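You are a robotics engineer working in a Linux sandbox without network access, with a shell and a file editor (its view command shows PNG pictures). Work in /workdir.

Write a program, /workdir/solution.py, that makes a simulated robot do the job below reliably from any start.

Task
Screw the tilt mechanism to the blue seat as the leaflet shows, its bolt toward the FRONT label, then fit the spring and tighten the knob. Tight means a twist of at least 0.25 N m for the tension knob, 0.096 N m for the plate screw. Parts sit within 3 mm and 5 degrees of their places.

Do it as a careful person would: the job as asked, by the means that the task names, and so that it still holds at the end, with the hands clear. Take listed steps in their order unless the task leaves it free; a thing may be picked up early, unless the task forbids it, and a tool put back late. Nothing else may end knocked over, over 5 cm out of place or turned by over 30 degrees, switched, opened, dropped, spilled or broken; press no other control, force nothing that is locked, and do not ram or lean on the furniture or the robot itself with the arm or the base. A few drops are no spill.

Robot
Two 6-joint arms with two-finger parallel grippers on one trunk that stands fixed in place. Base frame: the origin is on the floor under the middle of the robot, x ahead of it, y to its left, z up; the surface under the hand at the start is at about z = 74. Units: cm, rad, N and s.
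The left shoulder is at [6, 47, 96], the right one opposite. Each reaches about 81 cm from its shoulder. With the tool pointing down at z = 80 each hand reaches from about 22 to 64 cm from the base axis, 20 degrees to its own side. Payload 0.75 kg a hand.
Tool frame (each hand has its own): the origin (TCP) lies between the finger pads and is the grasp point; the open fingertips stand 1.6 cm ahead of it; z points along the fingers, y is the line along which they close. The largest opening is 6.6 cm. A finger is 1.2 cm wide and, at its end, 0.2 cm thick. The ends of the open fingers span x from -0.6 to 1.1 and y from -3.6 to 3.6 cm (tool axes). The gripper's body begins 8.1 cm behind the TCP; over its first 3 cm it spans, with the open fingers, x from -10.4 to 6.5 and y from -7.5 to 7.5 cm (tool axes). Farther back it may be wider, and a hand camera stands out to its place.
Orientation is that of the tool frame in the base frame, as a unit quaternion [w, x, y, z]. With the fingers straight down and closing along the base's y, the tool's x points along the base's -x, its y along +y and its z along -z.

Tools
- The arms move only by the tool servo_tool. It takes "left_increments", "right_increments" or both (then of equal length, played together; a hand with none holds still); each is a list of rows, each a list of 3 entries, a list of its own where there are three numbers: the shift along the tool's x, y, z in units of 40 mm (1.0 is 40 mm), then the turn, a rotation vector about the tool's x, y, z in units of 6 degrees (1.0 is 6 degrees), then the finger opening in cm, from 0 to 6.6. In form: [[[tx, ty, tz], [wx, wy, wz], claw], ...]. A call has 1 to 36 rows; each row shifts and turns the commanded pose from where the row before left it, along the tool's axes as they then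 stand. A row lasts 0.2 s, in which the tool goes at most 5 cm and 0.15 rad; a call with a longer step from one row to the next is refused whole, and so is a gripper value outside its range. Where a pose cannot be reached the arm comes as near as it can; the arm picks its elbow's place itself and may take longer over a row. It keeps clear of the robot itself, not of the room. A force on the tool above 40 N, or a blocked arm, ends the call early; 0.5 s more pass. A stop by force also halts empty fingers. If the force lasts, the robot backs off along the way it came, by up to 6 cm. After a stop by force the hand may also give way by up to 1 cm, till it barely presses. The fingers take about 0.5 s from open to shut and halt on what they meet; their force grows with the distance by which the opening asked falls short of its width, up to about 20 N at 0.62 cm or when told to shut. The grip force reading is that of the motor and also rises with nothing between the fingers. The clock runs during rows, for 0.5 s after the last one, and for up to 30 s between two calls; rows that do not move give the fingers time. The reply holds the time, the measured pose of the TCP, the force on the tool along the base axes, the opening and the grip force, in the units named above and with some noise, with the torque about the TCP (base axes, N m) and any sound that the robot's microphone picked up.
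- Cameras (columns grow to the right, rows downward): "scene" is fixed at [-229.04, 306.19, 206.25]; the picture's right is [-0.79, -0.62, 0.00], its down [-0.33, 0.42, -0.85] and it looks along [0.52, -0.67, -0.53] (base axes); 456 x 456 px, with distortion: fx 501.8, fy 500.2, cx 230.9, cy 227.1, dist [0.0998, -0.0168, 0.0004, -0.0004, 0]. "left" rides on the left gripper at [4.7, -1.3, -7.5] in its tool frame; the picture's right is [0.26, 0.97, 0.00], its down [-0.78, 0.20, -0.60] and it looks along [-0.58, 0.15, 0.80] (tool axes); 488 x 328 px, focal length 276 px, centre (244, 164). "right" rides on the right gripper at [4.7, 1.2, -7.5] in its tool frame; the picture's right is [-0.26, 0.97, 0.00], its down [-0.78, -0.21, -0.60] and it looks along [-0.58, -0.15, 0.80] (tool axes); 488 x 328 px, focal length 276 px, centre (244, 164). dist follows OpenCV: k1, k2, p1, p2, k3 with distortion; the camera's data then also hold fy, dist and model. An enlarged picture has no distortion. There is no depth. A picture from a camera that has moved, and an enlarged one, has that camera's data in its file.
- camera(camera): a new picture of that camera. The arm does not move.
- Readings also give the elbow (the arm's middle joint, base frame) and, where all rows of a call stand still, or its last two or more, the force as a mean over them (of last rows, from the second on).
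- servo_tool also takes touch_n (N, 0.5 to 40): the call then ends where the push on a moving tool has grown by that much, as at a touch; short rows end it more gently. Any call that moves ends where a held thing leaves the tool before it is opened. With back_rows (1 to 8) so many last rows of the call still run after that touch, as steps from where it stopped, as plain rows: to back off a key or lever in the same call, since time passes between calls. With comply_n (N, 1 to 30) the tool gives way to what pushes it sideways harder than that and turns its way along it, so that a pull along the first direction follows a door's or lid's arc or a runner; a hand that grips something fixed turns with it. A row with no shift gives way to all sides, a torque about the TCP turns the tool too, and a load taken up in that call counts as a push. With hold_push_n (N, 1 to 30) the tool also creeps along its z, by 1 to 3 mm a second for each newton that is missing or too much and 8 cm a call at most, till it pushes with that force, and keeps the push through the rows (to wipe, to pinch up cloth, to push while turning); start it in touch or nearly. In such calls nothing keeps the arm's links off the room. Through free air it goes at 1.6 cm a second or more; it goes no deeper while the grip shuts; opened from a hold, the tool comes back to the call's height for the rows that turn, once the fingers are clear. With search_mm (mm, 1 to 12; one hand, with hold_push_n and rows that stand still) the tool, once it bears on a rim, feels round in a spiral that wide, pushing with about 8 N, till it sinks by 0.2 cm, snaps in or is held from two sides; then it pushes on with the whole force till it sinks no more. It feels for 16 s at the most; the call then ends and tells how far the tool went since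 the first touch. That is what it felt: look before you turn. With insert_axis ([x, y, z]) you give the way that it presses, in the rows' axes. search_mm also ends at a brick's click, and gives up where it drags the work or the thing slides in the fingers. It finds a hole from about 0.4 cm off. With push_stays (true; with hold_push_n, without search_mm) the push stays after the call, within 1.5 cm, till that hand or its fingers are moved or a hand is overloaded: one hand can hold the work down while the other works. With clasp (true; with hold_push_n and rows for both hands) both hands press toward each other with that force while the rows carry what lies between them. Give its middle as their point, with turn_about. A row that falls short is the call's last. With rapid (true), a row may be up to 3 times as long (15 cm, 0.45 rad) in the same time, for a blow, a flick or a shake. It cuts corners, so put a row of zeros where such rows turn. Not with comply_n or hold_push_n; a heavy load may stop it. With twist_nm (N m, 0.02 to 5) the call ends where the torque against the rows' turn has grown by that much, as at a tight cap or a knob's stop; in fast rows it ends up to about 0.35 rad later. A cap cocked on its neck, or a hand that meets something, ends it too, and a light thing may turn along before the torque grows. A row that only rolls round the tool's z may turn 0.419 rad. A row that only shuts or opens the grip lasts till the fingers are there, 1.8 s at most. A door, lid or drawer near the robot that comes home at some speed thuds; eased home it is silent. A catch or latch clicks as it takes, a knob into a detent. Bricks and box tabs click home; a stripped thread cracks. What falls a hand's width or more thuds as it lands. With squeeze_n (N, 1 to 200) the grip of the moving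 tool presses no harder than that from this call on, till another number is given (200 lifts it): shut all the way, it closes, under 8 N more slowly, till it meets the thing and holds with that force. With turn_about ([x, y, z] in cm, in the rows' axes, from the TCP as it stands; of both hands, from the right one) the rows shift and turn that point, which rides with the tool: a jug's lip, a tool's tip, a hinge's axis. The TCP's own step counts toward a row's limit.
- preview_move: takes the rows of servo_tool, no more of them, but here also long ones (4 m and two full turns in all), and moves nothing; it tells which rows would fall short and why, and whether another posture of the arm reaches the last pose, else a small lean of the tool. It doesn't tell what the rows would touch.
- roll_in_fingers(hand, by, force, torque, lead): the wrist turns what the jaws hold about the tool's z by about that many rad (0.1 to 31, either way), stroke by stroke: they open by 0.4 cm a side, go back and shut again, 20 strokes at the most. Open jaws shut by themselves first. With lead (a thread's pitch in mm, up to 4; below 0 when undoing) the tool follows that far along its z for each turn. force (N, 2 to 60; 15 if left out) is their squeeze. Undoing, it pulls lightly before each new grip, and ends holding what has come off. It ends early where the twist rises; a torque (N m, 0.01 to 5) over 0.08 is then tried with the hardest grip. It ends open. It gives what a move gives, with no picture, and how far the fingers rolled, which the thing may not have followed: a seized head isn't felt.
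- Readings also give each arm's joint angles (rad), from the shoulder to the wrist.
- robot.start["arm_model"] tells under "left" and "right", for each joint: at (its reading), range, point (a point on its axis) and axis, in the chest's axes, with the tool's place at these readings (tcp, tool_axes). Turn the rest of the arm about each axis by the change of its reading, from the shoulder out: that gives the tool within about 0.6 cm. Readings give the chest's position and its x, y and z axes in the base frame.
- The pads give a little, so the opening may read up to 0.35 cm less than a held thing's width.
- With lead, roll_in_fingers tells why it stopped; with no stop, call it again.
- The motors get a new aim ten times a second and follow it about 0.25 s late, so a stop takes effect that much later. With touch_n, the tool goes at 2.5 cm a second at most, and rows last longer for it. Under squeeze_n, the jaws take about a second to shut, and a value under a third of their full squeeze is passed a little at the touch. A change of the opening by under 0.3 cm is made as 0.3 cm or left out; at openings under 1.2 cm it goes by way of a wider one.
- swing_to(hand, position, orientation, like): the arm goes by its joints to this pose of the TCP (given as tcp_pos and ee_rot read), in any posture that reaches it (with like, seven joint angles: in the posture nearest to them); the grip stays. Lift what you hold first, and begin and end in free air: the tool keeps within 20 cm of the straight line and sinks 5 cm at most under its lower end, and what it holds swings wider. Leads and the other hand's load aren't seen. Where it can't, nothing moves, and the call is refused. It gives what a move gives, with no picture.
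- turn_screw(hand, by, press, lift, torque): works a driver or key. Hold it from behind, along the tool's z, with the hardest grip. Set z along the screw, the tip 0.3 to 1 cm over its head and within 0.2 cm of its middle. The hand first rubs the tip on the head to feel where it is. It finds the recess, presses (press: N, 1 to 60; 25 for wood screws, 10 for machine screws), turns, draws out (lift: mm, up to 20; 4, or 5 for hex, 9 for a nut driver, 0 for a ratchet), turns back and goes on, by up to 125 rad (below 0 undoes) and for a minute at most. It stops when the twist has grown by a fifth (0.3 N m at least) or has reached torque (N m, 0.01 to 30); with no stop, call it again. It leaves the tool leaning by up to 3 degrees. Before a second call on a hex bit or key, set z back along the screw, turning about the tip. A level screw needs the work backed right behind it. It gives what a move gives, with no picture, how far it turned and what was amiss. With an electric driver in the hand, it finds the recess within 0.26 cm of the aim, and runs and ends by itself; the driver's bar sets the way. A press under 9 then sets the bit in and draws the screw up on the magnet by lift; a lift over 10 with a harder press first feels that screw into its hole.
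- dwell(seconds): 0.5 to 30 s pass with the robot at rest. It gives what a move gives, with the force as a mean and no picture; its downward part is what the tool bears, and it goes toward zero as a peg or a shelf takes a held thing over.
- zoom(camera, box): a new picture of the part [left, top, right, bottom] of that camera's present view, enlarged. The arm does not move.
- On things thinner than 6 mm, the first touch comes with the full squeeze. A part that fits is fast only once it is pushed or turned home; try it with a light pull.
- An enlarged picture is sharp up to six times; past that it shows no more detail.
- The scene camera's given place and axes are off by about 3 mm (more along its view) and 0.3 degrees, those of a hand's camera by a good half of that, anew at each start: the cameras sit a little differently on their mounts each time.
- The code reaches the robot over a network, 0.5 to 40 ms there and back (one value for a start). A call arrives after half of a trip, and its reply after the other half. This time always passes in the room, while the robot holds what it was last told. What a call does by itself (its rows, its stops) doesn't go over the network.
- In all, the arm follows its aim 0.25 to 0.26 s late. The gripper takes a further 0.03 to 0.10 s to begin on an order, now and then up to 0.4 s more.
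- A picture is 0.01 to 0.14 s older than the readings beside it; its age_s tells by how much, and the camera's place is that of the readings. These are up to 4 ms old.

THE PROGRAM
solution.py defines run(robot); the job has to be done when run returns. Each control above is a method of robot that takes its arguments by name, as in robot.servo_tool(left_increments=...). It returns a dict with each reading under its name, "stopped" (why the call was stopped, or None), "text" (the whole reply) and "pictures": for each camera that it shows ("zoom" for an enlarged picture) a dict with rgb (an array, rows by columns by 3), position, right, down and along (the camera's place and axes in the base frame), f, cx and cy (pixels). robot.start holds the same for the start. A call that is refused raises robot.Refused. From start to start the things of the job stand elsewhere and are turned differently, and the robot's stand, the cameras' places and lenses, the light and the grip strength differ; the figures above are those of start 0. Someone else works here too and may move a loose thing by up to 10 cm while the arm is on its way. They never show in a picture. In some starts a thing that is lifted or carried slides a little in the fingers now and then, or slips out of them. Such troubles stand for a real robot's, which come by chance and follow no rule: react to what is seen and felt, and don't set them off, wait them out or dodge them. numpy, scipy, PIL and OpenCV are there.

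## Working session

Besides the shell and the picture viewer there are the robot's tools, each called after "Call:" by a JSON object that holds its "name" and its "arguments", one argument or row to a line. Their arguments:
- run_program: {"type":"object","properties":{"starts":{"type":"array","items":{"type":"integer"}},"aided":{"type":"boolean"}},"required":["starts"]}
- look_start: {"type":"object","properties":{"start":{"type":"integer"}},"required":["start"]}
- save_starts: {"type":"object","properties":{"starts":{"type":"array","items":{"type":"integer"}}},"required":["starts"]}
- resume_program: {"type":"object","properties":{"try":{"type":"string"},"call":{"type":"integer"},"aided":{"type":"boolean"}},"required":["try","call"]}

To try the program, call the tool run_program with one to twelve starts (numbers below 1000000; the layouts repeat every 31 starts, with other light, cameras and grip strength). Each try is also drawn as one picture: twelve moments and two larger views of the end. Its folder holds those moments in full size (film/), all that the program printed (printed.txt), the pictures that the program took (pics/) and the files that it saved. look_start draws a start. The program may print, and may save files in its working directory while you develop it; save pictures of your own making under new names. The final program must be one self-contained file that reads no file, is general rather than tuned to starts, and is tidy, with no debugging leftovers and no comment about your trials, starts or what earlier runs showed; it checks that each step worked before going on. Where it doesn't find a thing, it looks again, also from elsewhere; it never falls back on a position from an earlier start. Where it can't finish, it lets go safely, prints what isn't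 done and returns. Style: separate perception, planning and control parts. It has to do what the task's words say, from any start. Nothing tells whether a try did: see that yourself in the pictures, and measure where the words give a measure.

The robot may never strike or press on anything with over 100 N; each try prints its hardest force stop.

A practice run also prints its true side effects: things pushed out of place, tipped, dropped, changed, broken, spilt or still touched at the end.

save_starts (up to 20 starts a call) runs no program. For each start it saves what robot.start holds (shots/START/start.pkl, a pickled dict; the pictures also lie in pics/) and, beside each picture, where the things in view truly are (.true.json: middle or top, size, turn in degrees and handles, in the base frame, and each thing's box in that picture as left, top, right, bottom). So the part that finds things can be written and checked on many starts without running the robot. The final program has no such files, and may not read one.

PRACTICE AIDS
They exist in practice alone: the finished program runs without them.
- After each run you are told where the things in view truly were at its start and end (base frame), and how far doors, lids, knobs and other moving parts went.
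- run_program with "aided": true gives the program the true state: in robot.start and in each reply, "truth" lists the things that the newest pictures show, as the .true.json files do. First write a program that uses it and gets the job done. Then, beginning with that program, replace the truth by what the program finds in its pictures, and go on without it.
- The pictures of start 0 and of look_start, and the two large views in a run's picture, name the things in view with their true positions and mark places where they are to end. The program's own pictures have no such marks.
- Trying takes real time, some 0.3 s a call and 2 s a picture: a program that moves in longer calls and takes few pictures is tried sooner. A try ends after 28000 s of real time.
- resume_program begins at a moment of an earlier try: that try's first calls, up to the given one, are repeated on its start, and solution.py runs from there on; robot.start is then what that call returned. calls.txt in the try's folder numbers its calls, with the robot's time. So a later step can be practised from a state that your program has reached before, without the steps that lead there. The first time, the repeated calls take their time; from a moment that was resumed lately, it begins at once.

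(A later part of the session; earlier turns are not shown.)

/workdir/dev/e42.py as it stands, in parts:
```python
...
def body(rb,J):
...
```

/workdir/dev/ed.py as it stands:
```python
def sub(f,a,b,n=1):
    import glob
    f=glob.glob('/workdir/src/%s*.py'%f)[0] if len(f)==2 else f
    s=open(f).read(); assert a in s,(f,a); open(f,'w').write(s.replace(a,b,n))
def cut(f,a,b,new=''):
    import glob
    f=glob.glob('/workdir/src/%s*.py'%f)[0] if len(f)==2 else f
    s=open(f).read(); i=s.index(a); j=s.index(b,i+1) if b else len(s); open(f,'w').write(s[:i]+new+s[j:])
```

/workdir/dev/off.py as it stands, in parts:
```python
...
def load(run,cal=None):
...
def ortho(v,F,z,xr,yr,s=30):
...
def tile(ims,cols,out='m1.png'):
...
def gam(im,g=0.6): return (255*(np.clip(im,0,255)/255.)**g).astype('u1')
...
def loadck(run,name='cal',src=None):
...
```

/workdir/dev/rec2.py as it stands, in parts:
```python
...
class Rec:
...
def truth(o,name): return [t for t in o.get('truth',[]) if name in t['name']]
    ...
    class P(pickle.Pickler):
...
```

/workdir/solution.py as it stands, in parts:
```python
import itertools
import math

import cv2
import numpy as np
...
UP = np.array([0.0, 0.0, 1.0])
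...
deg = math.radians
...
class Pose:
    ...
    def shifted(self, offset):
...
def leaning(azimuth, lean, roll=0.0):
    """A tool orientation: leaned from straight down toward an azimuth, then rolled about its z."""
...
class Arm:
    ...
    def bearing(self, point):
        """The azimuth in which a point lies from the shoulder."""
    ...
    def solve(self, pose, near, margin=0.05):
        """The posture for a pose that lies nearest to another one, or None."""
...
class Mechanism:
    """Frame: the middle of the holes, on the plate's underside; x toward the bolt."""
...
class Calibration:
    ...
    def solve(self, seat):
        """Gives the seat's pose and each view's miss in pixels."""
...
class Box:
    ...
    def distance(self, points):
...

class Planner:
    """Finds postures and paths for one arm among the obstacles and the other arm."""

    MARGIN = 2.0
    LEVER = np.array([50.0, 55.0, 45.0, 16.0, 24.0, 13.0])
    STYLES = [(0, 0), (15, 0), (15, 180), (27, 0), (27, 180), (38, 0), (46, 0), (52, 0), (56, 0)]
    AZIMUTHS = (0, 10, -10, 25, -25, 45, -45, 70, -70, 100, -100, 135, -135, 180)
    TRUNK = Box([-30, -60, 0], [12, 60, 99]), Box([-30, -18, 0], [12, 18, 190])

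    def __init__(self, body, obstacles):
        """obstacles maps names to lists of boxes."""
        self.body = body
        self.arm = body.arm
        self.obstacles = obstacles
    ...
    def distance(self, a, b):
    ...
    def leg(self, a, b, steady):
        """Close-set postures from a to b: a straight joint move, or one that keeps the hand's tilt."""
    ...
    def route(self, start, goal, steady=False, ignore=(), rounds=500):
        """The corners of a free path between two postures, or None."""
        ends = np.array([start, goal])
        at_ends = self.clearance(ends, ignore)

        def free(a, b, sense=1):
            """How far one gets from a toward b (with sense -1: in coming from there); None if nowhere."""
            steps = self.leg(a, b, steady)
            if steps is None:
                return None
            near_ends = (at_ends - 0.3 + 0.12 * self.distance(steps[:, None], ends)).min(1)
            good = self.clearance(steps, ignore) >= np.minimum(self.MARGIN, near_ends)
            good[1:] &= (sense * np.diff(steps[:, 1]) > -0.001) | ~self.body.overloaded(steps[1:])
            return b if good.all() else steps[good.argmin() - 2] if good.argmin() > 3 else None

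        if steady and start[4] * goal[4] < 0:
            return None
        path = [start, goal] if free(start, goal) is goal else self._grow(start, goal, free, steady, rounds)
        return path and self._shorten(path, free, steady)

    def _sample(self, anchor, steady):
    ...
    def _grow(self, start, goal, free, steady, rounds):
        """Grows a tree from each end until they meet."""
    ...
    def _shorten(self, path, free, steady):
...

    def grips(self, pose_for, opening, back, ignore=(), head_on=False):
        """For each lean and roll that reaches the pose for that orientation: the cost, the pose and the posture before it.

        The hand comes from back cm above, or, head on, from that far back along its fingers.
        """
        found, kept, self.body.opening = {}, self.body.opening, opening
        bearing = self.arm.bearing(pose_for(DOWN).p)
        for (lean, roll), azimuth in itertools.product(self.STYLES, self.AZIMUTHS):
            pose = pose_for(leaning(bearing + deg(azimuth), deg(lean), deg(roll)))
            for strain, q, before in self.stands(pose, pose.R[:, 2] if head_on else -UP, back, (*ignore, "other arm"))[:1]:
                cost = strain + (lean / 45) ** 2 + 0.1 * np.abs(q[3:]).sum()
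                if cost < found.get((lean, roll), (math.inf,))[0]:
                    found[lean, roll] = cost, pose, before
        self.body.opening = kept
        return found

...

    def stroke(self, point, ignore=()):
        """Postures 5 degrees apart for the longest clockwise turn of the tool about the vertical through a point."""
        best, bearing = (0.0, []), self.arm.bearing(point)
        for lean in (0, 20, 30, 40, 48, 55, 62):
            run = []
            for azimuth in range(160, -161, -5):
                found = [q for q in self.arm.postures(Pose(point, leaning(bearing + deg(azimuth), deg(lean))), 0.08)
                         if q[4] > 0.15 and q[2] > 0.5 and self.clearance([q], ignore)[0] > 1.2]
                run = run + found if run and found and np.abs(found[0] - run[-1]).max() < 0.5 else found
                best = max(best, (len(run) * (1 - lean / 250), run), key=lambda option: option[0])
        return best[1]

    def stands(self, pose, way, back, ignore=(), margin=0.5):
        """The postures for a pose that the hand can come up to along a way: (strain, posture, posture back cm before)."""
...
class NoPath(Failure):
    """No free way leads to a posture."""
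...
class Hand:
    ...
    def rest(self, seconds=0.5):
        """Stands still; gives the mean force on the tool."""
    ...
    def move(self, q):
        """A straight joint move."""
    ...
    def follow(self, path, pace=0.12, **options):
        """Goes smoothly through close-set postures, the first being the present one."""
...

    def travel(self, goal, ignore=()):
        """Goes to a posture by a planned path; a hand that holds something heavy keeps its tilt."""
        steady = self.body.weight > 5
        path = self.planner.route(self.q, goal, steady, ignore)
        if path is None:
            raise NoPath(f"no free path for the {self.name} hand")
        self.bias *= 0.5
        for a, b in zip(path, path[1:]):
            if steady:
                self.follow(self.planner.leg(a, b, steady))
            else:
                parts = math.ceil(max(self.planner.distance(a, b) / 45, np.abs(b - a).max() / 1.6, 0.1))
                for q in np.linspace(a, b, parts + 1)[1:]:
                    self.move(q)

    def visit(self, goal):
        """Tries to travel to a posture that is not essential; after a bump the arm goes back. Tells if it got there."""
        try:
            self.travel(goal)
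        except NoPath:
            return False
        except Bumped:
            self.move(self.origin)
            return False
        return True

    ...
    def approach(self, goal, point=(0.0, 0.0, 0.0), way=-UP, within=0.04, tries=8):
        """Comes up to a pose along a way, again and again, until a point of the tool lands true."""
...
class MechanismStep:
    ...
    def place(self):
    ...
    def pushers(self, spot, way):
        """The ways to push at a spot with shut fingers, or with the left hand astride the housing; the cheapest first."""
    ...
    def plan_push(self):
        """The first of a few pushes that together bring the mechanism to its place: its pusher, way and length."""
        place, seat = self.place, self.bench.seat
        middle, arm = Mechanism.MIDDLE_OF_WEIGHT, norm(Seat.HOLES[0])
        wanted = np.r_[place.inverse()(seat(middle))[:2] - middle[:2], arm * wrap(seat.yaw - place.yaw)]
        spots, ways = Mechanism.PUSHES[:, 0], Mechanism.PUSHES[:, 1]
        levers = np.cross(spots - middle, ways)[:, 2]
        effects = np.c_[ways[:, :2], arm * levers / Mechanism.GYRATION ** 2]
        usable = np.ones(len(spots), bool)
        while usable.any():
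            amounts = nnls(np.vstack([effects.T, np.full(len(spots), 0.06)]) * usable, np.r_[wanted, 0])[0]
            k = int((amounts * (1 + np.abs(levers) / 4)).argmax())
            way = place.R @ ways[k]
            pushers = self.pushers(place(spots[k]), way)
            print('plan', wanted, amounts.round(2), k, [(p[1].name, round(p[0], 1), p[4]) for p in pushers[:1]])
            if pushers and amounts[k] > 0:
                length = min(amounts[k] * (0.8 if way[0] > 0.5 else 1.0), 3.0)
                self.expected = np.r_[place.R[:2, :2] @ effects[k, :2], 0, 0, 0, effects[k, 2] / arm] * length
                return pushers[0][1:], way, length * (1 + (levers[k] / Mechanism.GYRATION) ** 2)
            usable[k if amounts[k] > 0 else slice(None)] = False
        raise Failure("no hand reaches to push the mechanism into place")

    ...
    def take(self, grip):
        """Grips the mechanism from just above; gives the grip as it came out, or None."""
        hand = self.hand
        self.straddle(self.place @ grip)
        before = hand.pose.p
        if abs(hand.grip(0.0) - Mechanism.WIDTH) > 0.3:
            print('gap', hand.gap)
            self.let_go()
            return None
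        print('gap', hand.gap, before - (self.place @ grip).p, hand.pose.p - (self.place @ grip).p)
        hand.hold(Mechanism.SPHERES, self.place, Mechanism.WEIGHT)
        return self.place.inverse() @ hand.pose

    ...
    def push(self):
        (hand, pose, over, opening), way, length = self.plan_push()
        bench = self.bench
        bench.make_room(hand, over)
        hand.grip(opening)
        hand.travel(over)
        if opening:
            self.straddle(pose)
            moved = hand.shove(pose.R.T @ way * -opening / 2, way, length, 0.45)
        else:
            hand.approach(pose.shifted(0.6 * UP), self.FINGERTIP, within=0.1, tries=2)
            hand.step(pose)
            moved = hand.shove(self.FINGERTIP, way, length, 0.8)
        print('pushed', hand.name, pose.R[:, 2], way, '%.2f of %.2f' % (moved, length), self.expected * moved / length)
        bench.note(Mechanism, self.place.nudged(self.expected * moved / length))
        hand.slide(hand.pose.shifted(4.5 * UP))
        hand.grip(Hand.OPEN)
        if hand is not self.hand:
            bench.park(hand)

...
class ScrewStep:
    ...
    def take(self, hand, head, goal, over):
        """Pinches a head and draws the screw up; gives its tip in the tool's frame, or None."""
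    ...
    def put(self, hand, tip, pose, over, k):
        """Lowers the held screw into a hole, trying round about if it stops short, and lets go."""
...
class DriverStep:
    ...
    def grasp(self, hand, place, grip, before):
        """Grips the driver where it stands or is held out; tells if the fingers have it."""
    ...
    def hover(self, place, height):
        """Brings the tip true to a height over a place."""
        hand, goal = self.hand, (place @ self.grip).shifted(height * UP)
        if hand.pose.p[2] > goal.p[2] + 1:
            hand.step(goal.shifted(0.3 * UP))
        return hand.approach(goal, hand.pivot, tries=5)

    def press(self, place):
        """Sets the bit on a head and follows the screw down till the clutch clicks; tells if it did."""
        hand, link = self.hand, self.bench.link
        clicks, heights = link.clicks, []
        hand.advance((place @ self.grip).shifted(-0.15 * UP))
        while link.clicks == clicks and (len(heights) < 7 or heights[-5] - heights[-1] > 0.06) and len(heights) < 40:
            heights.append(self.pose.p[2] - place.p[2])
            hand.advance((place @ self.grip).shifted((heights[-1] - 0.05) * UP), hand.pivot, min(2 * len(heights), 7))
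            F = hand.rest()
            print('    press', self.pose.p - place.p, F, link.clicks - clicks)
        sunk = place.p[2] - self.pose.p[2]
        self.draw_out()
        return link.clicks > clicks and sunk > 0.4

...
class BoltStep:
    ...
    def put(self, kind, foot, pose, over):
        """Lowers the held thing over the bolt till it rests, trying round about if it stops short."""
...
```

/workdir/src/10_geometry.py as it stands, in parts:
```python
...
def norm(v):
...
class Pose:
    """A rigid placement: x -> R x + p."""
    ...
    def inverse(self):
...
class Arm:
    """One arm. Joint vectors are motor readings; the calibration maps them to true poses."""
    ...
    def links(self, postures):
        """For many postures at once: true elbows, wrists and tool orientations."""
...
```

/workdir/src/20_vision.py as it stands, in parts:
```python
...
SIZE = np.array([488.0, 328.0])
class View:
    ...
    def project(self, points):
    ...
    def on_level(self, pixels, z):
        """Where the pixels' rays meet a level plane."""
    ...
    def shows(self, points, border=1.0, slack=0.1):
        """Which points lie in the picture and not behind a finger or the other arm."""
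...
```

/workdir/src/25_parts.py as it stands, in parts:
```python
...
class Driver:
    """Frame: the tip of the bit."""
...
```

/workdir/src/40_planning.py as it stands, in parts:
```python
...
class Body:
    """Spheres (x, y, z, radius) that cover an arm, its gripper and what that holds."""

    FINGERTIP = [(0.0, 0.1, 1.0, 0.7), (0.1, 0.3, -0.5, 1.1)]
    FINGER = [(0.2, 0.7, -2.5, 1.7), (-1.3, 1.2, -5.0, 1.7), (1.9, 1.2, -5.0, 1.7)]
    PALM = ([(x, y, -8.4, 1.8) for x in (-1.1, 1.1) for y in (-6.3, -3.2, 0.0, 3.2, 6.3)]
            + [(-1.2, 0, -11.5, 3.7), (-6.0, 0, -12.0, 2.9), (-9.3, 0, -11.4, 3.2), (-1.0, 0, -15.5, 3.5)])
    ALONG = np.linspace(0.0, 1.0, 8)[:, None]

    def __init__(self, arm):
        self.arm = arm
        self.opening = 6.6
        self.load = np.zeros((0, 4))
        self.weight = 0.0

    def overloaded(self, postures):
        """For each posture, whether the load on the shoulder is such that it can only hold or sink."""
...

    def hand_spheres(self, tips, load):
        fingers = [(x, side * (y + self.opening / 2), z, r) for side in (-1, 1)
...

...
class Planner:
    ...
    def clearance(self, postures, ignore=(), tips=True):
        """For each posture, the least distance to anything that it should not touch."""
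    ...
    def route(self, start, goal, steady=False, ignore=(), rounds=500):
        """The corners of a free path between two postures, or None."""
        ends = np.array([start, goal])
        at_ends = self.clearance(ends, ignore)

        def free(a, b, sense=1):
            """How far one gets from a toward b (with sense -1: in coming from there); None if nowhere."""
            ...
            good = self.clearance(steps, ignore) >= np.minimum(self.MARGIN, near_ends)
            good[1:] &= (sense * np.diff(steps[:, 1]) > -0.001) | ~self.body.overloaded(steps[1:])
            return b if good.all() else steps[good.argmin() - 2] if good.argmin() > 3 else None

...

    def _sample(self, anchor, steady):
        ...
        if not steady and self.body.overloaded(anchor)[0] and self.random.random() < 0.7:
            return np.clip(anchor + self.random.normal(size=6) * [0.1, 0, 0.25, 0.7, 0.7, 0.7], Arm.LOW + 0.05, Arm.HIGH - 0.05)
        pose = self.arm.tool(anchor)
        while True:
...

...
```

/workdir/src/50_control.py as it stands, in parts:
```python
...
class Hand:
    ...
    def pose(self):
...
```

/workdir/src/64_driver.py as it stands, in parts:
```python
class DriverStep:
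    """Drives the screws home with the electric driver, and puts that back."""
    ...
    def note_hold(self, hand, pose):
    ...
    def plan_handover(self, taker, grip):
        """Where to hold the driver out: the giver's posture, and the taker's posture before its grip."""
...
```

```bash
cd /workdir && python t35.py 079_start32 screws 079_start32 right 880 925 | cut -c1-220
```

```text
880 swing 895.7 [68.03 -2.95 97.18] q [ 0.69  0.98  0.78 -1.34  0.43 -1.61] [  1 -71 -26   5   5  -4] F [3.2, 2.1, -7.4] 4.2  
881 swing 896.5 [68.48 -4.04 95.92] q [ 0.67  0.97  0.83 -1.43  0.41 -1.52] [  1 -14  -3 -19   2  11] F [0.6, 0.0, -2.8] 4.2  
882 swing 897.4 [68.   -2.93 97.31] q [ 0.69  0.98  0.78 -1.34  0.43 -1.61] [ -1 -71 -20  -6  -2   5] F [3.3, 2.0, -7.5] 4.2  
883 swing 898.2 [68.47 -4.1  95.79] q [ 0.67  0.97  0.83 -1.46  0.41 -1.48] [  1 -14  -7  -2   0 -12] F [0.9, -0.5, -1.4] 4.2  
884 swing 899.0 [68.41 -4.09 95.36] q [ 0.67  0.98  0.85 -1.52  0.41 -1.42] [  0 -16  -2 -10  -1   4] F [0.0, 0.3, -0.7] 4.2  
885 swing 899.7 [68.3  -4.01 95.25] q [ 0.67  0.98  0.85 -1.53  0.41 -1.42] [ -1  -8  -6  13   0 -16] F [0.0, 0.5, 1.6] 4.2  
886 dwell 900.8 [68.29 -4.01 95.21] q [ 0.67  0.98  0.85 -1.53  0.41 -1.42] None F [0.58, 0.4, 2.77] 4.2  
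887 swing 901.5 [68.29 -4.01 95.18] q [ 0.67  0.98  0.86 -1.54  0.41 -1.41] [-2 -3  3  3 -2 -1] F [2.3, 2.5, 5.2] 4.2  
888 dwell 902.5 [68.28 -4.04 95.12] q [ 0.67  0.98  0.86 -1.54  0.41 -1.41] None F [2.63, 1.82, 3.98] 4.2  
889 swing 903.2 [68.27 -4.01 95.08] q [ 0.67  0.98  0.86 -1.56  0.41 -1.39] [-2  2  7 11 -2 -5] F [0.0, 1.1, 6.4] 4.2  
890 dwell 904.2 [68.26 -4.01 95.03] q [ 0.67  0.98  0.86 -1.56  0.41 -1.39] None F [0.69, 0.52, 5.98] 4.2  
891 swing 905.0 [68.23 -4.   94.96] q [ 0.67  0.98  0.87 -1.58  0.41 -1.37] [ -2   6   5  26  -2 -20] F [2.9, 2.5, 7.0] 4.2  
892 dwell 906.0 [68.23 -4.06 94.83] q [ 0.67  0.98  0.87 -1.57  0.41 -1.37] None F [2.22, 1.88, 7.55] 4.2  
893 swing 906.7 [68.19 -4.04 94.75] q [ 0.67  0.98  0.87 -1.6   0.41 -1.35] [-3  6  7 11 -2 -4] F [0.5, 1.8, 9.4] 4.2  
894 dwell 907.7 [68.17 -4.03 94.68] q [ 0.67  0.98  0.87 -1.6   0.4  -1.34] None F [2.37, 2.04, 7.37] 4.2  
895 swing 908.5 [68.15 -4.04 94.61] q [ 0.67  0.98  0.88 -1.62  0.41 -1.32] [-3  6  8  8 -4  0] F [3.4, 2.6, 7.0] 4.2  
896 dwell 909.5 [68.04 -3.87 94.54] q [ 0.67  0.98  0.88 -1.63  0.4  -1.33] None F [3.27, 2.7, 8.15] 4.18  ['heard: click']
897 swing 910.2 [68.02 -3.84 94.53] q [ 0.67  0.98  0.88 -1.63  0.4  -1.33] [  3 -36 -18   3   6  -7] F [0.1, -0.4, -7.7] 4.18  
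898 swing 911.0 [68.18 -3.58 94.52] q [ 0.66  0.98  0.87 -1.56  0.35 -1.43] [ -2 -37 -29  17  -3 -11] F [-4.5, -3.1, -4.9] 4.18  
899 swing 911.8 [68.17 -3.37 94.9 ] q [ 0.66  0.98  0.85 -1.5   0.35 -1.49] [  5 -36 -27   4  10 -12] F [-1.0, -1.7, -4.0] 4.18  
900 swing 912.6 [68.29 -3.33 95.5 ] q [ 0.67  0.98  0.83 -1.42  0.36 -1.57] [  3 -37 -22   8   1 -11] F [-2.6, -1.4, -4.2] 4.18  
901 swing 913.6 [68.35 -3.12 96.53] q [ 0.67  0.98  0.78 -1.25  0.38 -1.75] [  3 -36 -27   1   2  -4] F [-1.4, -1.4, -4.3] 4.18  
902 swing 914.6 [68.6  -2.98 98.37] q [ 0.67  0.98  0.7  -1.    0.42 -2.02] [  2 -41 -29   9   3 -15] F [-1.4, -2.5, -4.8] 4.18  
903 dwell 915.6 [68.61 -2.98 98.45] q [ 0.67  0.98  0.7  -1.    0.42 -2.02] None F [-1.07, -1.5, -4.46] 4.18  
904 camera
905 zoom
906 swing 916.5 [68.61 -2.98 98.49] q [ 0.67  0.98  0.7  -1.    0.42 -2.02] None F [-1.9, -1.6, -3.9] 4.18  
907 swing 920.5 [ 67.66   0.82 111.04] q [ 0.59  0.98  0.55 -1.09 -0.12 -2.21] [ -3 -33 -15 -17 -11  24] F [0.4, 1.8, -3.0] 4.18  
908 swing 921.8 [ 62.02   1.4  116.18] q [ 0.51  1.03  0.39 -1.24 -0.67 -2.33] [ -3 -83   3  20  -7  -8] F [10.9, 7.4, -6.2] 4.18  
909 swing 923.3 [ 58.2    0.02 112.66] q [ 0.46  1.04  0.4  -1.4  -1.02 -2.36] [-105 -107 -269  -41 -758 -300] F [-0.7, 0.1, -3.2] 4.18 : the arm was blocked; the com 
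```

```bash
cd /workdir && cp -r src src_bak_0020 && python - <<'E'
exec(open('dev/ed.py').read())
cut('40','    def overloaded(self, postures):','    def hand_spheres','''    def moment(self, postures):
        """For each posture, the load on the shoulder (N cm)."""
        elbow, wrist, R = self.arm.links(postures)
        out = np.linalg.norm((wrist - self.arm.shoulder)[:, :2], axis=1, keepdims=True)
        out = (wrist - self.arm.shoulder) * [1, 1, 0] / out
        elbow, wrist, tool = ((v * out).sum(1) for v in (elbow - self.arm.shoulder, wrist - self.arm.shoulder, R[:, :, 2]))
        return 8.2 * elbow + 10.1 * wrist + 66 * tool + 1.12 * self.weight * (wrist + self.arm.hand * tool)

    def overloaded(self, postures):
        """For each posture, whether the shoulder can only hold or sink there."""
        return self.moment(postures) > self.STRENGTH

''')
sub('40','''    ALONG = np.linspace(0.0, 1.0, 8)[:, None]
''','''    ALONG = np.linspace(0.0, 1.0, 8)[:, None]
    STRENGTH = 1025.0
''')
sub('40','''        at_ends = self.clearance(ends, ignore)
''','''        at_ends = self.clearance(ends, ignore)
        bearable = max(Body.STRENGTH, self.body.moment(ends).max() + 20)
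''')
sub('40','''            good[1:] &= (sense * np.diff(steps[:, 1]) > -0.001) | ~self.body.overloaded(steps[1:])
''','''            lifting = sense * np.diff(steps[:, 1]) < -0.001
            good[1:] &= self.body.moment(steps[1:]) < np.where(lifting, Body.STRENGTH, bearable)
''')
sub('40','''            return np.clip(anchor + self.random.normal(size=6) * [0.1, 0, 0.25, 0.7, 0.7, 0.7], Arm.LOW + 0.05, Arm.HIGH - 0.05)
''','''            change = self.random.normal([0, 0, 0.08, 0, 0, 0], [0.1, 0, 0.2, 0.7, 0.7, 0.7])
            return np.clip(anchor + change, Arm.LOW + 0.05, Arm.HIGH - 0.05)
''')
E
cat > t60.py <<'E'
exec(open('dev/off.py').read())
J,V,L=loadck('runs/079_start32','screws'); h=J.right
J.link.reading=L[906][2]
D=DriverStep(J); del J.obstacles[Driver.NAME]
grip=Driver.grip(14.3,0)
for face in range(4):
    g=Driver.grip(14.3,face); P=h.pose@g.inverse(); 
    if P.R[2,2]>0.9: break
D.note_hold(h,P); print(P.p,h.body.moment(h.q))
for s in range(6):
    h.planner.random=np.random.default_rng(s)
    out,before=D.plan_handover(J.left,Driver.grip(18.5,face+2))
    t=time.time(); path=h.planner.route(h.q,out)
    print(s,'%.1fs'%(time.time()-t),path and len(path))
    if path:
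        for q in path: print('   ',q,h.body.moment(q).round(),h.arm.tool(q).p.round(1),(h.arm.tool(q)@D.grip.inverse()).R[2,2].round(2))
E
python t60.py
```

```text
[68.228 -3.772 84.22 ] [1179.849]
0 3.0s 5
    [ 0.67   0.983  0.696 -0.996  0.424 -2.019] [1180.] [68.6 -3.  98.5] 1.0
    [ 0.62   0.984  0.732 -0.364 -0.097 -1.817] [1191.] [ 67.6   0.9 102.9] 0.63
    [ 0.704  0.996  0.739  2.72  -1.636 -0.085] [1011.] [ 51.5 -18.5  85.2] -0.11
    [ 0.71   0.81   0.984  1.038 -1.444 -0.726] [1016.] [ 60.9 -19.5 116. ] -0.86
    [ 0.572  0.611  1.337 -1.625 -1.125 -1.849] [932.] [ 42.3  -0.  101.1] 1.0
1 1.0s 5
    [ 0.67   0.983  0.696 -0.996  0.424 -2.019] [1180.] [68.6 -3.  98.5] 1.0
    [ 0.589  0.989  0.569 -1.265  1.877 -0.979] [1017.] [ 60.4 -31.4 102.9] 0.89
    [ 0.555  0.816  0.88  -0.323  1.344 -0.191] [1019.] [ 59.1 -20.6  89.9] 0.19
    [0.514 0.634 1.234 0.162 0.482 0.081] [1014.] [ 62.4 -12.2  94.4] -0.55
    [ 0.572  0.611  1.337 -1.625 -1.125 -1.849] [932.] [ 42.3  -0.  101.1] 1.0
2 1.2s 6
    [ 0.67   0.983  0.696 -0.996  0.424 -2.019] [1180.] [68.6 -3.  98.5] 1.0
    [ 0.641  0.983  0.598 -0.654  1.346 -2.113] [1089.] [ 63.7 -17.5  92.5] 0.81
    [ 0.587  0.983  0.567 -0.453  2.009 -2.053] [999.] [ 52.9 -24.9  91.9] 0.46
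    [ 0.489  0.677  1.166 -0.431  0.839 -1.117] [1002.] [ 63.7 -22.   91.6] 0.44
    [ 0.498  0.595  1.336 -0.775  0.025 -1.125] [1015.] [ 65.3 -12.3 100. ] 0.46
    [ 0.572  0.611  1.337 -1.625 -1.125 -1.849] [932.] [ 42.3  -0.  101.1] 1.0
3 0.5s 4
    [ 0.67   0.983  0.696 -0.996  0.424 -2.019] [1180.] [68.6 -3.  98.5] 1.0
    [ 0.582  0.983  0.848 -0.449 -0.753 -1.067] [1158.] [ 62.8   1.  108.2] -0.03
    [ 0.786  0.983  1.277 -0.515 -1.65   0.214] [1018.] [ 39.6   4.1 102.8] -0.77
    [ 0.572  0.611  1.337 -1.625 -1.125 -1.849] [932.] [ 42.3  -0.  101.1] 1.0
4 0.8s 3
    [ 0.67   0.983  0.696 -0.996  0.424 -2.019] [1180.] [68.6 -3.  98.5] 1.0
    [ 0.702  0.983  0.427 -1.221 -1.783 -1.616] [1005.] [ 32.5   1.5 116.9] 0.84
    [ 0.572  0.611  1.337 -1.625 -1.125 -1.849] [932.] [ 42.3  -0.  101.1] 1.0
5 2.6s 6
    [ 0.67   0.983  0.696 -0.996  0.424 -2.019] [1180.] [68.6 -3.  98.5] 1.0
    [ 0.678  0.983  0.83  -1.587  1.183 -2.781] [1101.] [ 68.  -18.   99.5] 0.07
    [ 0.689  0.983  0.817 -1.424  1.691 -3.004] [1028.] [ 61.1 -25.4  99.3] -0.12
    [ 0.667  0.939  0.851 -1.677  1.731 -2.911] [1019.] [ 61.3 -26.5 105.9] -0.06
    [ 1.08   0.532  1.122 -1.319  0.926 -2.17 ] [968.] [ 47.7   2.6 111.9] 0.84
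    [ 0.572  0.611  1.337 -1.625 -1.125 -1.849] [932.] [ 42.3  -0.  101.1] 1.0
```

```bash
cd /workdir && python t35.py 079_start34 right 079_start34 right 944 953 'plate screw' | cut -c1-230; python t35.py 079_start51 right 079_start51 right 398 405 'plate screw' | cut -c1-230; grep -l "left the tool" runs/*/o.txt runs/*/printed.txt 2>/dev/null; ls runs/079_start51
```

```text
944 swing 990.0 [48.2  -5.77 85.59] F [-4.4, -3.9, 0.2] 0.96   ([49.3, -5.5, 83.7], 1, array([-0.5, -0.6,  2.1]))
945 swing 990.7 [49.44 -6.46 85.65] F [2.3, 1.9, 0.7] 0.96   ([50.5, -6.2, 83.8], 2, array([-0.4, -0.5,  2. ]))
946 swing 991.5 [48.31 -5.96 83.28] F [1.2, 0.5, 0.6] 0.96   ([49.4, -5.7, 81.5], 1, array([-0.5, -0.6,  2. ]))
947 swing 992.3 [49.18 -6.79 84.24] F [1.3, 0.2, -2.4] 0.96   ([50.2, -6.5, 82.4], 1, array([-0.4, -0.5,  2. ]))
948 swing 993.1 [48.37 -6.04 83.23] F [1.4, 0.9, 1.1] 0.96   ([49.4, -5.8, 81.4], 1, array([-0.4, -0.5,  2. ]))
949 swing 993.8 [48.4  -5.96 82.9 ] F [-2.2, -1.6, 6.1] 0.96   ([49.5, -5.7, 81.1], 1, array([-0.5, -0.6,  2. ]))
950 swing 994.6 [48.42 -5.95 83.33] F [1.3, 0.5, -2.2] 0.96   ([49.5, -5.7, 81.5], 1, array([-0.4, -0.6,  2. ]))
951 swing 995.3 [48.48 -6.01 83.64] F [0.7, -0.3, -3.0] 0.96   ([49.5, -5.7, 81.8], 1, array([-0.4, -0.5,  2. ]))
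952 swing 996.1 [49.36 -6.61 84.65] F [-1.0, -1.1, -1.9] 0.99   ([50.1, -6.1, 81.1], 2, array([ 0.1, -0.1,  3.7]))
953 swing 996.8 [49.5  -6.59 84.69] F [1.9, 0.5, 0.1] 0.0 : the held thing left the tool  ([50.1, -6.1, 81.1], 1, array([ 0.2, -0. ,  3.7]))
398 swing 439.4 [ 29.99 -24.38  78.12] F [-0.1, 1.5, 2.0] 2.42   ([30.3, -24.3, 76.2], 0, array([0.7, 0.2, 1.8]))
399 servo 440.7 [ 29.93 -24.45  78.01] F [0.0, -0.61, 2.49] 0.98   ([30.2, -24.4, 76.2], 1, array([0.6, 0.2, 1.7]))
400 swing 441.5 [ 29.82 -24.54  78.28] F [0.6, 1.2, -3.1] 0.98   ([30.1, -24.5, 76.4], 0, array([0.6, 0.2, 1.8]))
401 swing 442.2 [ 29.81 -24.57  78.72] F [0.1, 0.5, -2.8] 0.98   ([30.1, -24.5, 76.9], 0, array([0.6, 0.2, 1.7]))
402 swing 443.0 [ 29.77 -24.67  79.28] F [-0.5, -0.1, -3.3] 0.98   ([30.1, -24.6, 77.5], 0, array([0.6, 0.2, 1.7]))
403 swing 443.7 [ 29.77 -24.62  81.29] F [-0.7, -1.0, -3.5] 0.98   ([30.1, -24.6, 79.5], 1, array([0.6, 0.2, 1.7]))
404 swing 445.9 [ 27.96 -12.6   89.06] F [-2.2, -2.8, 0.6] 0.98   ([26.9, -12.3, 87.4], 43, array([0.6, 0.2, 1.9]))
405 swing 447.3 [33.87 -2.34 85.96] F [4.2, 4.5, -1.5] 0.0 : the held thing left the tool  ([33.6, -1.5, 80.2], 79, array([0. , 0.1, 5.8]))
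runs/055_start8/o.txt
runs/062_start4/o.txt
runs/063_start4/o.txt
runs/077_start2/o.txt
runs/079_start34/o.txt
runs/079_start51/o.txt
runs/081_start53/o.txt
runs/012_start4/printed.txt
runs/013_start4/printed.txt
runs/055_start8/printed.txt
runs/062_start4/printed.txt
runs/077_start2/printed.txt
runs/079_start34/printed.txt
runs/079_start51/printed.txt
runs/081_start53/printed.txt
cal.ck
calls.txt
film
film.png
log.pkl
mech.ck
o.txt
pics
printed.txt
right.ck
solution.py
```

```bash
cd /workdir && cat > t61.py <<'E'
exec(open('dev/off.py').read())
J,V,L=loadck('runs/081_start53','right','runs/079_start53')
T=truth(L[401][2],'plate screw')
allT={}
for i in L:
    for t in truth(L[i][2],'plate screw'): allT[t['name']]=t
for t in allT.values(): print(t['name'],t['centre'],t.get('yaw'),t.get('tilt'),t.get('size'))
ims=[]
for i in (330,334,341,344,347,352,356,359,367,370,373,376):
    v=V[i]; c=v.on_level(SIZE/2,74.4)
    cs=[np.array(t['centre']) for t in allT.values()]; c=min(cs,key=lambda c:norm(v.project(c)-SIZE/2))
    im=ortho(v,Pose(c*[1,1,0]),c[2],(-2.2,2.2),(-2.2,2.2),60); ims.append(gam(im,0.8)); print(i,c,(v.pose.p-c).round(1))
tile(ims,4)
E
python t61.py
```

```text
plate screw [29.2, -24.9, 74.4] 73.0 79 [1.1, 1.1, 2.0]
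330 [ 29.2 -24.9  74.4] [ 7.1  1.4 23.2]
334 [ 29.2 -24.9  74.4] [-1.8  8.8 20.3]
341 [ 29.2 -24.9  74.4] [ 6.9 24.8 29.4]
344 [ 29.2 -24.9  74.4] [ 1.1 16.8 23. ]
347 [ 29.2 -24.9  74.4] [-0.8 16.1 24.3]
352 [ 29.2 -24.9  74.4] [ 1.4 23.1 20. ]
356 [ 29.2 -24.9  74.4] [ 0.8  3.4 18.7]
359 [ 29.2 -24.9  74.4] [ 1.1 -7.9 19.5]
367 [ 29.2 -24.9  74.4] [ 5.4 20.5 25.9]
370 [ 29.2 -24.9  74.4] [-5.8 24.8 26.6]
373 [ 29.2 -24.9  74.4] [-4.1 18.8 25.6]
376 [ 29.2 -24.9  74.4] [ 4.4  7.  26.9]
```

View /workdir/m1.png

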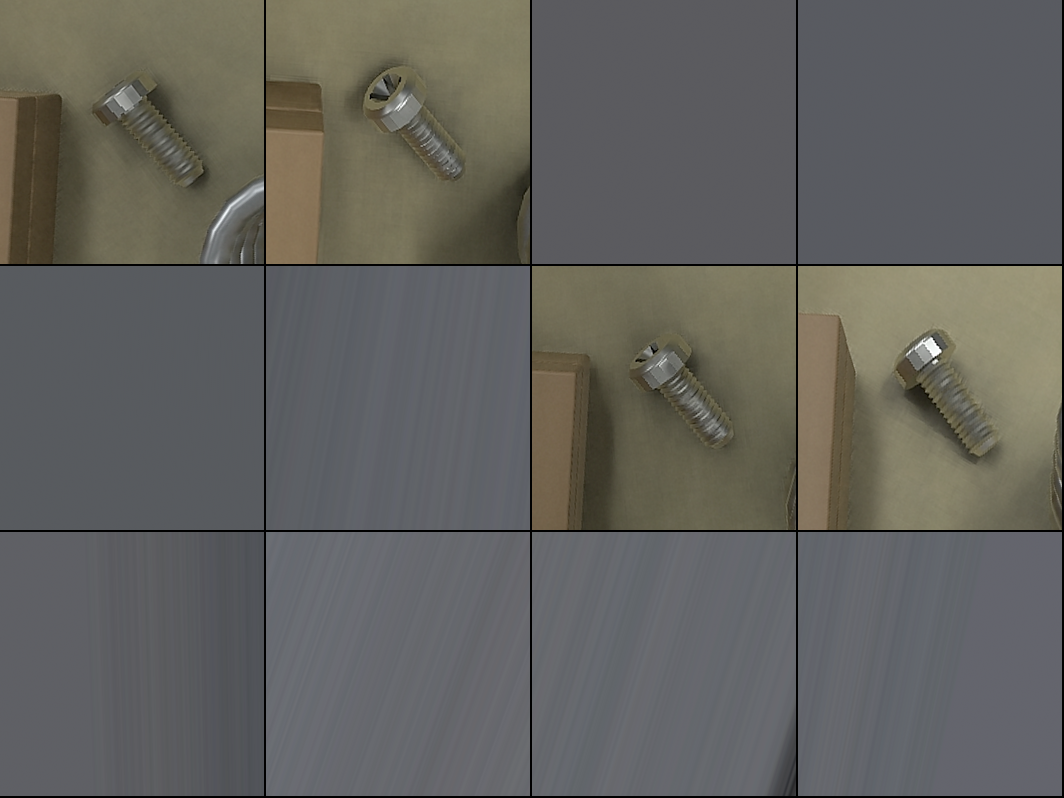

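```bash
cd /workdir && cat > t61.py <<'E'
exec(open('dev/off.py').read())
J,V,L=loadck('runs/081_start53','right','runs/079_start53')
cs=[np.array(c) for c in ((29.2,-24.9,74.4),(34.4,-0.9,80.2),(30.4,-7.5,80.2))]
ims=[]
for i in (341,344,347,352,367,370,373,376,379,383):
    v=V[i]; c=min(cs,key=lambda c:norm(v.project(c)-SIZE/2))
    im=ortho(v,Pose(c*[1,1,0]),c[2],(-2.2,2.2),(-2.2,2.2),45); ims.append(gam(im,0.8)); print(i,c,(v.pose.p-c).round(1))
for i in (209,213,219,246,249,252,275,279,282,314,316,318,320,322):
    if i not in V: continue
    v=V[i]
    for c in cs:
        if v.shows(c[None])[0] and any(norm(np.array(t['centre'])-c)<0.5 for t in truth(v.reply,'plate screw')+truth(v.last,'plate screw')) and len(ims)<25:
            ims.append(gam(ortho(v,Pose(c*[1,1,0]),c[2],(-2.2,2.2),(-2.2,2.2),45),0.8)); print(i,c,(v.pose.p-c).round(1))
tile(ims,5)
E
python t61.py
```

```text
341 [34.4 -0.9 80.2] [ 1.7  0.8 23.6]
344 [34.4 -0.9 80.2] [-4.1 -7.2 17.2]
347 [30.4 -7.5 80.2] [-2.  -1.3 18.5]
352 [30.4 -7.5 80.2] [ 0.2  5.7 14.2]
367 [34.4 -0.9 80.2] [ 0.2 -3.5 20.1]
370 [34.4 -0.9 80.2] [-11.    0.8  20.8]
373 [30.4 -7.5 80.2] [-5.3  1.4 19.8]
376 [30.4 -7.5 80.2] [  3.2 -10.4  21.1]
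379 [ 29.2 -24.9  74.4] [ 5.5  0.3 18.7]
383 [ 29.2 -24.9  74.4] [-2.1  3.3 21.2]
209 [ 29.2 -24.9  74.4] [-8.8 -3.7 27.2]
213 [ 29.2 -24.9  74.4] [  0.2 -16.7  18.5]
219 [ 29.2 -24.9  74.4] [ 7.   4.6 23.8]
246 [ 29.2 -24.9  74.4] [ 7.9 13.5 33.5]
246 [30.4 -7.5 80.2] [ 6.7 -3.9 27.7]
249 [ 29.2 -24.9  74.4] [-7.7 23.8 28.6]
249 [30.4 -7.5 80.2] [-8.9  6.4 22.8]
252 [ 29.2 -24.9  74.4] [ 4.7 27.  32.4]
252 [30.4 -7.5 80.2] [ 3.5  9.6 26.6]
275 [34.4 -0.9 80.2] [ -1.1 -10.   26.6]
275 [30.4 -7.5 80.2] [ 2.9 -3.4 26.6]
279 [34.4 -0.9 80.2] [-2.4  4.9 23.3]
279 [30.4 -7.5 80.2] [ 1.6 11.5 23.3]
282 [34.4 -0.9 80.2] [11.2 -1.7 25.6]
282 [30.4 -7.5 80.2] [15.2  4.9 25.6]
```

View /workdir/m1.png

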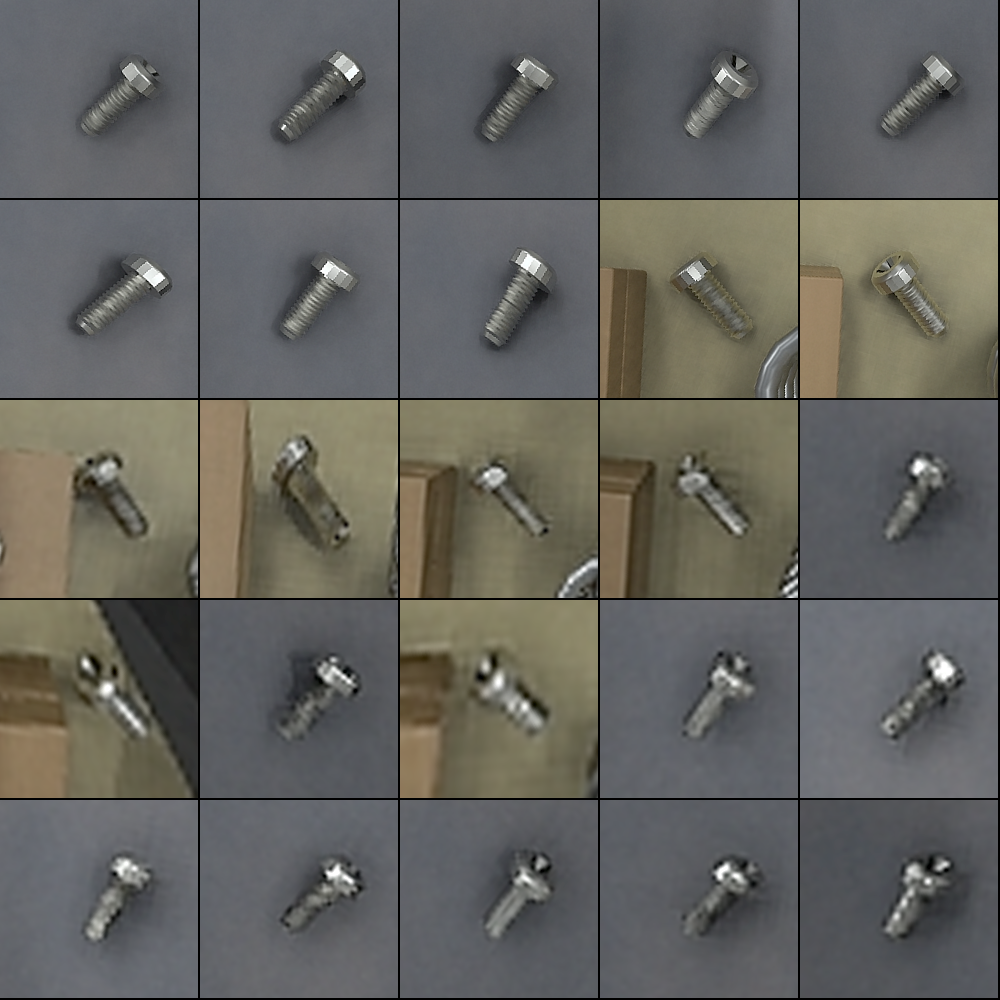

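```bash
cd /workdir && cat > t62.py <<'E'
import pickle,glob,numpy as np,os
for r in ['012_start4','013_start4','055_start8','062_start4','063_start4','077_start2','079_start34','079_start51','081_start53']:
    f='runs/%s/log.pkl'%r
    if not os.path.exists(f): print(r,'nolog'); continue
    L=pickle.load(open(f,'rb'))
    for i,(n,kw,o) in enumerate(L):
        if o.get('stopped') and 'left the tool' in o['stopped']:
            h='left' if 'left hand' in o['stopped'] else 'right'
            j=i-1
            while j>0 and not (h+'_finger_gap' in L[j][2] and L[j][2][h+'_gripper_force']<3): j-=1
            gaps=[L[k][2].get(h+'_finger_gap') for k in range(max(j,i-6),i+1)]
            print(r,i,h,'t',o['t'],'held since',L[j][2].get('t'),gaps,o[h+'_tcp_pos'],[l for l in o['text'].split('\n') if 'heard' in l])
E
python t62.py; tail -5 runs/079_start51/printed.txt | cut -c1-600
```

```text
012_start4 9 left t 12.0 held since 6.8 [6.6, 5.57, None, 5.57, None, 0.0] [38.65, 36.2, 89.09] ['heard: thud']
013_start4 10 left t 15.2 held since 10.0 [6.6, 5.57, 5.57, None, 0.0] [38.63, 36.2, 82.79] []
013_start4 24 left t 29.8 held since 23.5 [6.6, 5.57, 5.57, None, 5.57, None, 0.0] [37.78, 36.93, 85.85] []
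013_start4 42 left t 50.9 held since 39.8 [0.17, None, 0.17, None, 0.17, None, 0.0] [46.83, 19.37, 93.6] []
055_start8 37 left t 174.4 held since 169.7 [6.59, 5.59, 5.59, 0.0] [40.27, 36.33, 85.97] []
062_start4 136 right t 319.2 held since 318.5 [0.96, 0.0] [38.39, -9.61, 83.51] []
063_start4 35 left t 168.2 held since 163.9 [6.6, 5.57, 5.57, 0.0] [39.33, 35.86, 85.92] []
077_start2 995 right t 979.2 held since 973.5 [4.96, 2.87, 2.87, 2.87, 0.0] [36.74, -10.4, 97.82] ['heard: thud']
079_start34 953 right t 996.8 held since 996.1 [0.99, 0.0] [50.1, -6.33, 84.89] []
079_start51 405 right t 447.3 held since 439.4 [0.98, 0.98, 0.98, 0.98, 0.98, 0.98, 0.0] [33.81, -2.32, 86.2] []
081_start53 236 right t 458.0 held since 455.1 [5.0, 2.83, 0.0] [32.16, -26.92, 80.62] []
Dropped('right hand: stopped (right hand): the held thing left the tool; the commanded pose is now the measured one')
```

```bash
cd /workdir && grep -n "print(" src/*.py | cut -c1-170
```

```text
src/30_perception.py:21:    print('      stands %.2f' % score)
src/30_perception.py:63:    print('      head %.2f' % score, pose.p - centre)
src/30_perception.py:70:    print('      bolt %.2f' % score, pose.p - centre)
src/30_perception.py:77:    print('      mouth %.2f' % score, pose.p - centre)
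src/30_perception.py:86:    print('      body %.2f' % share)
src/30_perception.py:98:    print('      bit %.2f' % score, pose.inverse()(found.p))
src/50_control.py:266:            print('      shove F %.1f step %.2f went %.3f moved %.2f' % (wound / give, step, went, moved), (self.pose(point) - begin(point) - gone *
src/62_mechanism.py:71:            print('plan', wanted, amounts.round(2), k, [(p[1].name, round(p[0], 1), p[4]) for p in pushers[:1]])
src/62_mechanism.py:89:            print('gap', hand.gap)
src/62_mechanism.py:92:        print('gap', hand.gap, before - (self.place @ grip).p, hand.pose.p - (self.place @ grip).p)
src/62_mechanism.py:123:        print('lies', lies.p - place.p, lies.yaw - place.yaw)
src/62_mechanism.py:140:        print('pushed', hand.name, pose.R[:, 2], way, '%.2f of %.2f' % (moved, length), self.expected * moved / length)
src/62_mechanism.py:171:            print('measure', self.place.p - bench.seat.p, pose and (pose.p - bench.seat.p, round(pose.yaw - bench.seat.yaw, 4)))
src/62_mechanism.py:197:                    print('MISS', miss)
src/62_mechanism.py:202:                print(trouble)
src/63_screws.py:23:        print('at', hand.pose(point) - head)
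src/63_screws.py:25:        print('gap', gap, hand.pose(point) - head)
src/63_screws.py:46:            print('   sink', k, sunk, 'hole-nut', (hole - nut)[:2], first, hand.pose(tip) - spot)
src/63_screws.py:78:        print('bring', hand.name, k, plan[0][0].R[:, 2], plan[1][0].R[:, 2])
src/63_screws.py:83:            print('stands', k, self.heads[k])
src/63_screws.py:94:        print(np.round(costs[left], 1), np.round(costs[right], 1), station, order)
src/64_driver.py:24:                print('driver', pose and (pose.p - end(ToolBlock.HOLE), wrap(pose.yaw - end.yaw, math.pi / 2)))
src/64_driver.py:54:        print('gap', hand.gap, hand.q, hand.pose.p - goal.p)
src/64_driver.py:80:        print('look', (self.pose.inverse() @ pose).p, np.degrees(log_rot((self.pose.inverse() @ pose).R)))
src/64_driver.py:95:                print('lifted', self.pose.p - place.p, self.pose.R[:, 2], hand.q, hand.body.overloaded(hand.q))
src/64_driver.py:126:            print('    press', self.pose.p - place.p, F, link.clicks - clicks)
src/64_driver.py:138:            print('    out', twist, self.pose.p - seated.p, self.pose.yaw - seated.yaw)
src/64_driver.py:146:        print('drive', hand.name, k, plan and (plan[0], plan[2], hand.body.overloaded(plan[2])))
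src/64_driver.py:154:            print('hover', self.hover(place, 0.35), self.pose.p - place.p)
src/64_driver.py:186:            print('handover', place.p, place.R[:, 2], out, before, grip.p)
src/64_driver.py:212:                print('back', self.pose.p - home.p, self.pose.yaw - home.yaw)
src/65_bolt.py:39:            print('take', kind.NAME, goal.R[:, 2], put[0].R[:, 2], shift)
src/65_bolt.py:43:                print('at', hand.pose.p - goal.p)
src/65_bolt.py:45:                    print('gap', hand.gap, hand.pose.p - goal.p)
src/65_bolt.py:71:                print('   lower', hand.pose(foot) - self.on_bolt(kind.SEATED), short)
src/65_bolt.py:93:        print('stroke', hand.name, len(stroke), stroke[0], stroke[-1], hand.arm.tool(stroke[0]).R[:, 2])
src/65_bolt.py:112:            print('turned', steps * 5, stops, hand.link.reading[hand.name + '_torque'], hand.link.reading[hand.name + '_force'], hand.gap)
src/65_bolt.py:129:        print('height', kind.NAME, pose.p - self.on_bolt(kind.SEATED), share)
```

```bash
cd /workdir && sed -i 's/\bprint(/dbg(/' src/*.py && python - <<'E'
exec(open('dev/ed.py').read())
sub('62',"        before = hand.pose.p\n","")
sub('62',"before - (self.place @ grip).p, ","")
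sub('64',"            F = hand.rest()\n","            hand.rest()\n")
sub('64',"self.pose.p - place.p, F, link","self.pose.p - place.p, link")
sub('64',"            dbg('hover', self.hover(place, 0.35), self.pose.p - place.p)\n","            self.hover(place, 0.35)\n            dbg('hover', self.pose.p - place.p)\n")
sub('64',"        return hand.approach(goal, hand.pivot, tries=5)","        hand.approach(goal, hand.pivot, tries=5)")
sub('62',"""                self.expected = np.r_[place.R[:2, :2] @ effects[k, :2], 0, 0, 0, effects[k, 2] / arm] * length
                return pushers[0][1:], way, length * (1 + (levers[k] / Mechanism.GYRATION) ** 2)
""","""                effect = np.r_[place.R[:2, :2] @ effects[k, :2], 0, 0, 0, effects[k, 2] / arm] * length
                return pushers[0][1:], way, length * (1 + (levers[k] / Mechanism.GYRATION) ** 2), effect
""")
sub('62',"its pusher, way and length.","its pusher, way, length and effect.")
sub('62',"way, length = self.plan_push()","way, length, effect = self.plan_push()")
sub('62',"self.expected * moved","effect * moved",2)
sub('62',"""                dbg(trouble)
""","""                dbg('TROUBLE', trouble)  # dbg
""")
sub('40','''        path = [start, goal] if free(start, goal) is goal else self._grow(start, goal, free, steady, rounds)
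        return path and self._shorten(path, free, steady)
''','''        path = self._arch(start, goal, free) or self._grow(start, goal, free, steady, rounds)
        return path and self._shorten(path, free, steady)

    def _arch(self, start, goal, free):
        """The direct path, or the lowest that goes up, across and down; None if these are blocked."""
        if free(start, goal) is goal:
            return [start, goal]
        ends = [self.arm.tool(q) for q in (start, goal)]
        for top in max(end.p[2] for end in ends) + np.array([0.1, 1.5, 3, 5, 8, 12]):
            corners = [self.arm.solve(end.shifted((top - end.p[2]) * UP), q) for end, q in zip(ends, (start, goal))]
            path = [start, *corners, goal]
            if all(q is not None for q in corners) and all(free(a, b) is b for a, b in zip(path, path[1:])):
                return path
        return None
''')
cut('40','    def grips(self','    def stroke(self','''    def grips(self, place, grasp, opening, back, ignore=(), head_on=False, styles=STYLES):
        """The ways to grip a round thing at a place, each leaned from its axis and rolled in one of the styles.

        grasp gives the tool's pose for a place and an orientation. The hand comes from back cm above, or, head on,
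        from that far back along its fingers.
        """
        found, kept, self.body.opening = [], self.body.opening, opening
        upright = abs(place.R[2, 2]) > 0.9
        azimuths = self.arm.bearing(place.p) - place.yaw + np.radians(self.AZIMUTHS) if upright else [0.0]
        for (lean, roll), azimuth in itertools.product(styles, azimuths):
            pose = grasp(place, place.R @ leaning(azimuth, deg(lean), deg(roll)))
            if pose.R[2, 2] < -0.5:
                for strain, q, before in self.stands(pose, pose.R[:, 2] if head_on else -UP, back, (*ignore, "other arm")):
                    cost = strain + (math.acos(min(1.0, -pose.R[2, 2])) / deg(45)) ** 2 + 0.1 * np.abs(q[3:]).sum()
                    found.append(Grip(cost, (lean, roll), pose, before))
        self.body.opening = kept
        return found

    def pair(self, takes, puts):
        """Of grips for taking and for putting, the best two of one style; None if there are no such."""
        def cost(take, put):
            flipped = take.before[4] * put.before[4] < 0
            return take.cost + put.cost + self.distance(take.before, put.before) / 150 + 2 * flipped

        return min(((take, put) for take in takes for put in puts if take.style == put.style),
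                   key=lambda pair: cost(*pair), default=None)

''')
sub('40','''class Planner:
''','''Grip = namedtuple("Grip", "cost style pose before")


class Planner:
''')
sub('10','import math\n','import math\nfrom collections import namedtuple\n')
sub('40',"STYLES = [(0, 0), (15, 0), (15, 180), (27, 0), (27, 180), (38, 0), (46, 0), (52, 0), (56, 0)]",
 "STYLES = [(lean, 0) for lean in (0, 15, 27, 38, 43, 48, 52, 56)] + [(lean, 180) for lean in (15, 27, 34, 41, 48)]")
cut('50','    def travel(self','    def visit','''    def travel(self, goal, ignore=()):
        """Goes to a posture by a planned path. A loaded hand keeps its tilt if it can, and must if the load is heavy."""
        steady = len(self.body.load) > 0
        path = self.planner.route(self.q, goal, steady, ignore, 500 if self.body.weight > 5 or not steady else 120)
        if path is None and steady and self.body.weight <= 5:
            steady, path = False, self.planner.route(self.q, goal, False, ignore)
        if path is None:
            raise NoPath(f"no free path for the {self.name} hand")
        dbg('travel', steady, [self.arm.tool(q).p.round() for q in path]) if len(self.body.load) else 0
        self.bias *= 0.5
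        for a, b in zip(path, path[1:]):
            if steady:
                self.follow(self.planner.leg(a, b, steady))
            else:
                parts = math.ceil(max(self.planner.distance(a, b) / 45, np.abs(b - a).max() / 1.6, 0.1))
                for q in np.linspace(a, b, parts + 1)[1:]:
                    self.move(q)

''')
E
cat >> dev/rec2.py <<'E'
def dbg(*a): print(*a)
E
cat > final.sh <<'E'
#!/bin/bash
cd /workdir; cat src/[1-7]*.py | grep -v '^ *dbg(\|# dbg$' > solution.py; python -m pyflakes solution.py 2>/dev/null; python -c "import ast;ast.parse(open('solution.py').read())"; wc -l solution.py
E
chmod +x final.sh; python -m pyflakes --version; grep -n "dbg(" -B1 src/*.py | grep -A1 ':$' | head -40
```

```text
src/62_mechanism.py-87-        if abs(hand.grip(0.0) - Mechanism.WIDTH) > 0.3:
src/62_mechanism.py:88:            dbg('gap', hand.gap)
--
src/62_mechanism.py-200-            except (Dropped, Bumped) as trouble:
src/62_mechanism.py:201:                dbg('TROUBLE', trouble)  # dbg
--
src/65_bolt.py-44-                if kind.WIDTHS[0] < hand.grip(0.0) < kind.WIDTHS[1]:
src/65_bolt.py:45:                    dbg('gap', hand.gap, hand.pose.p - goal.p)
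python3.13: No module named pyflakes
```

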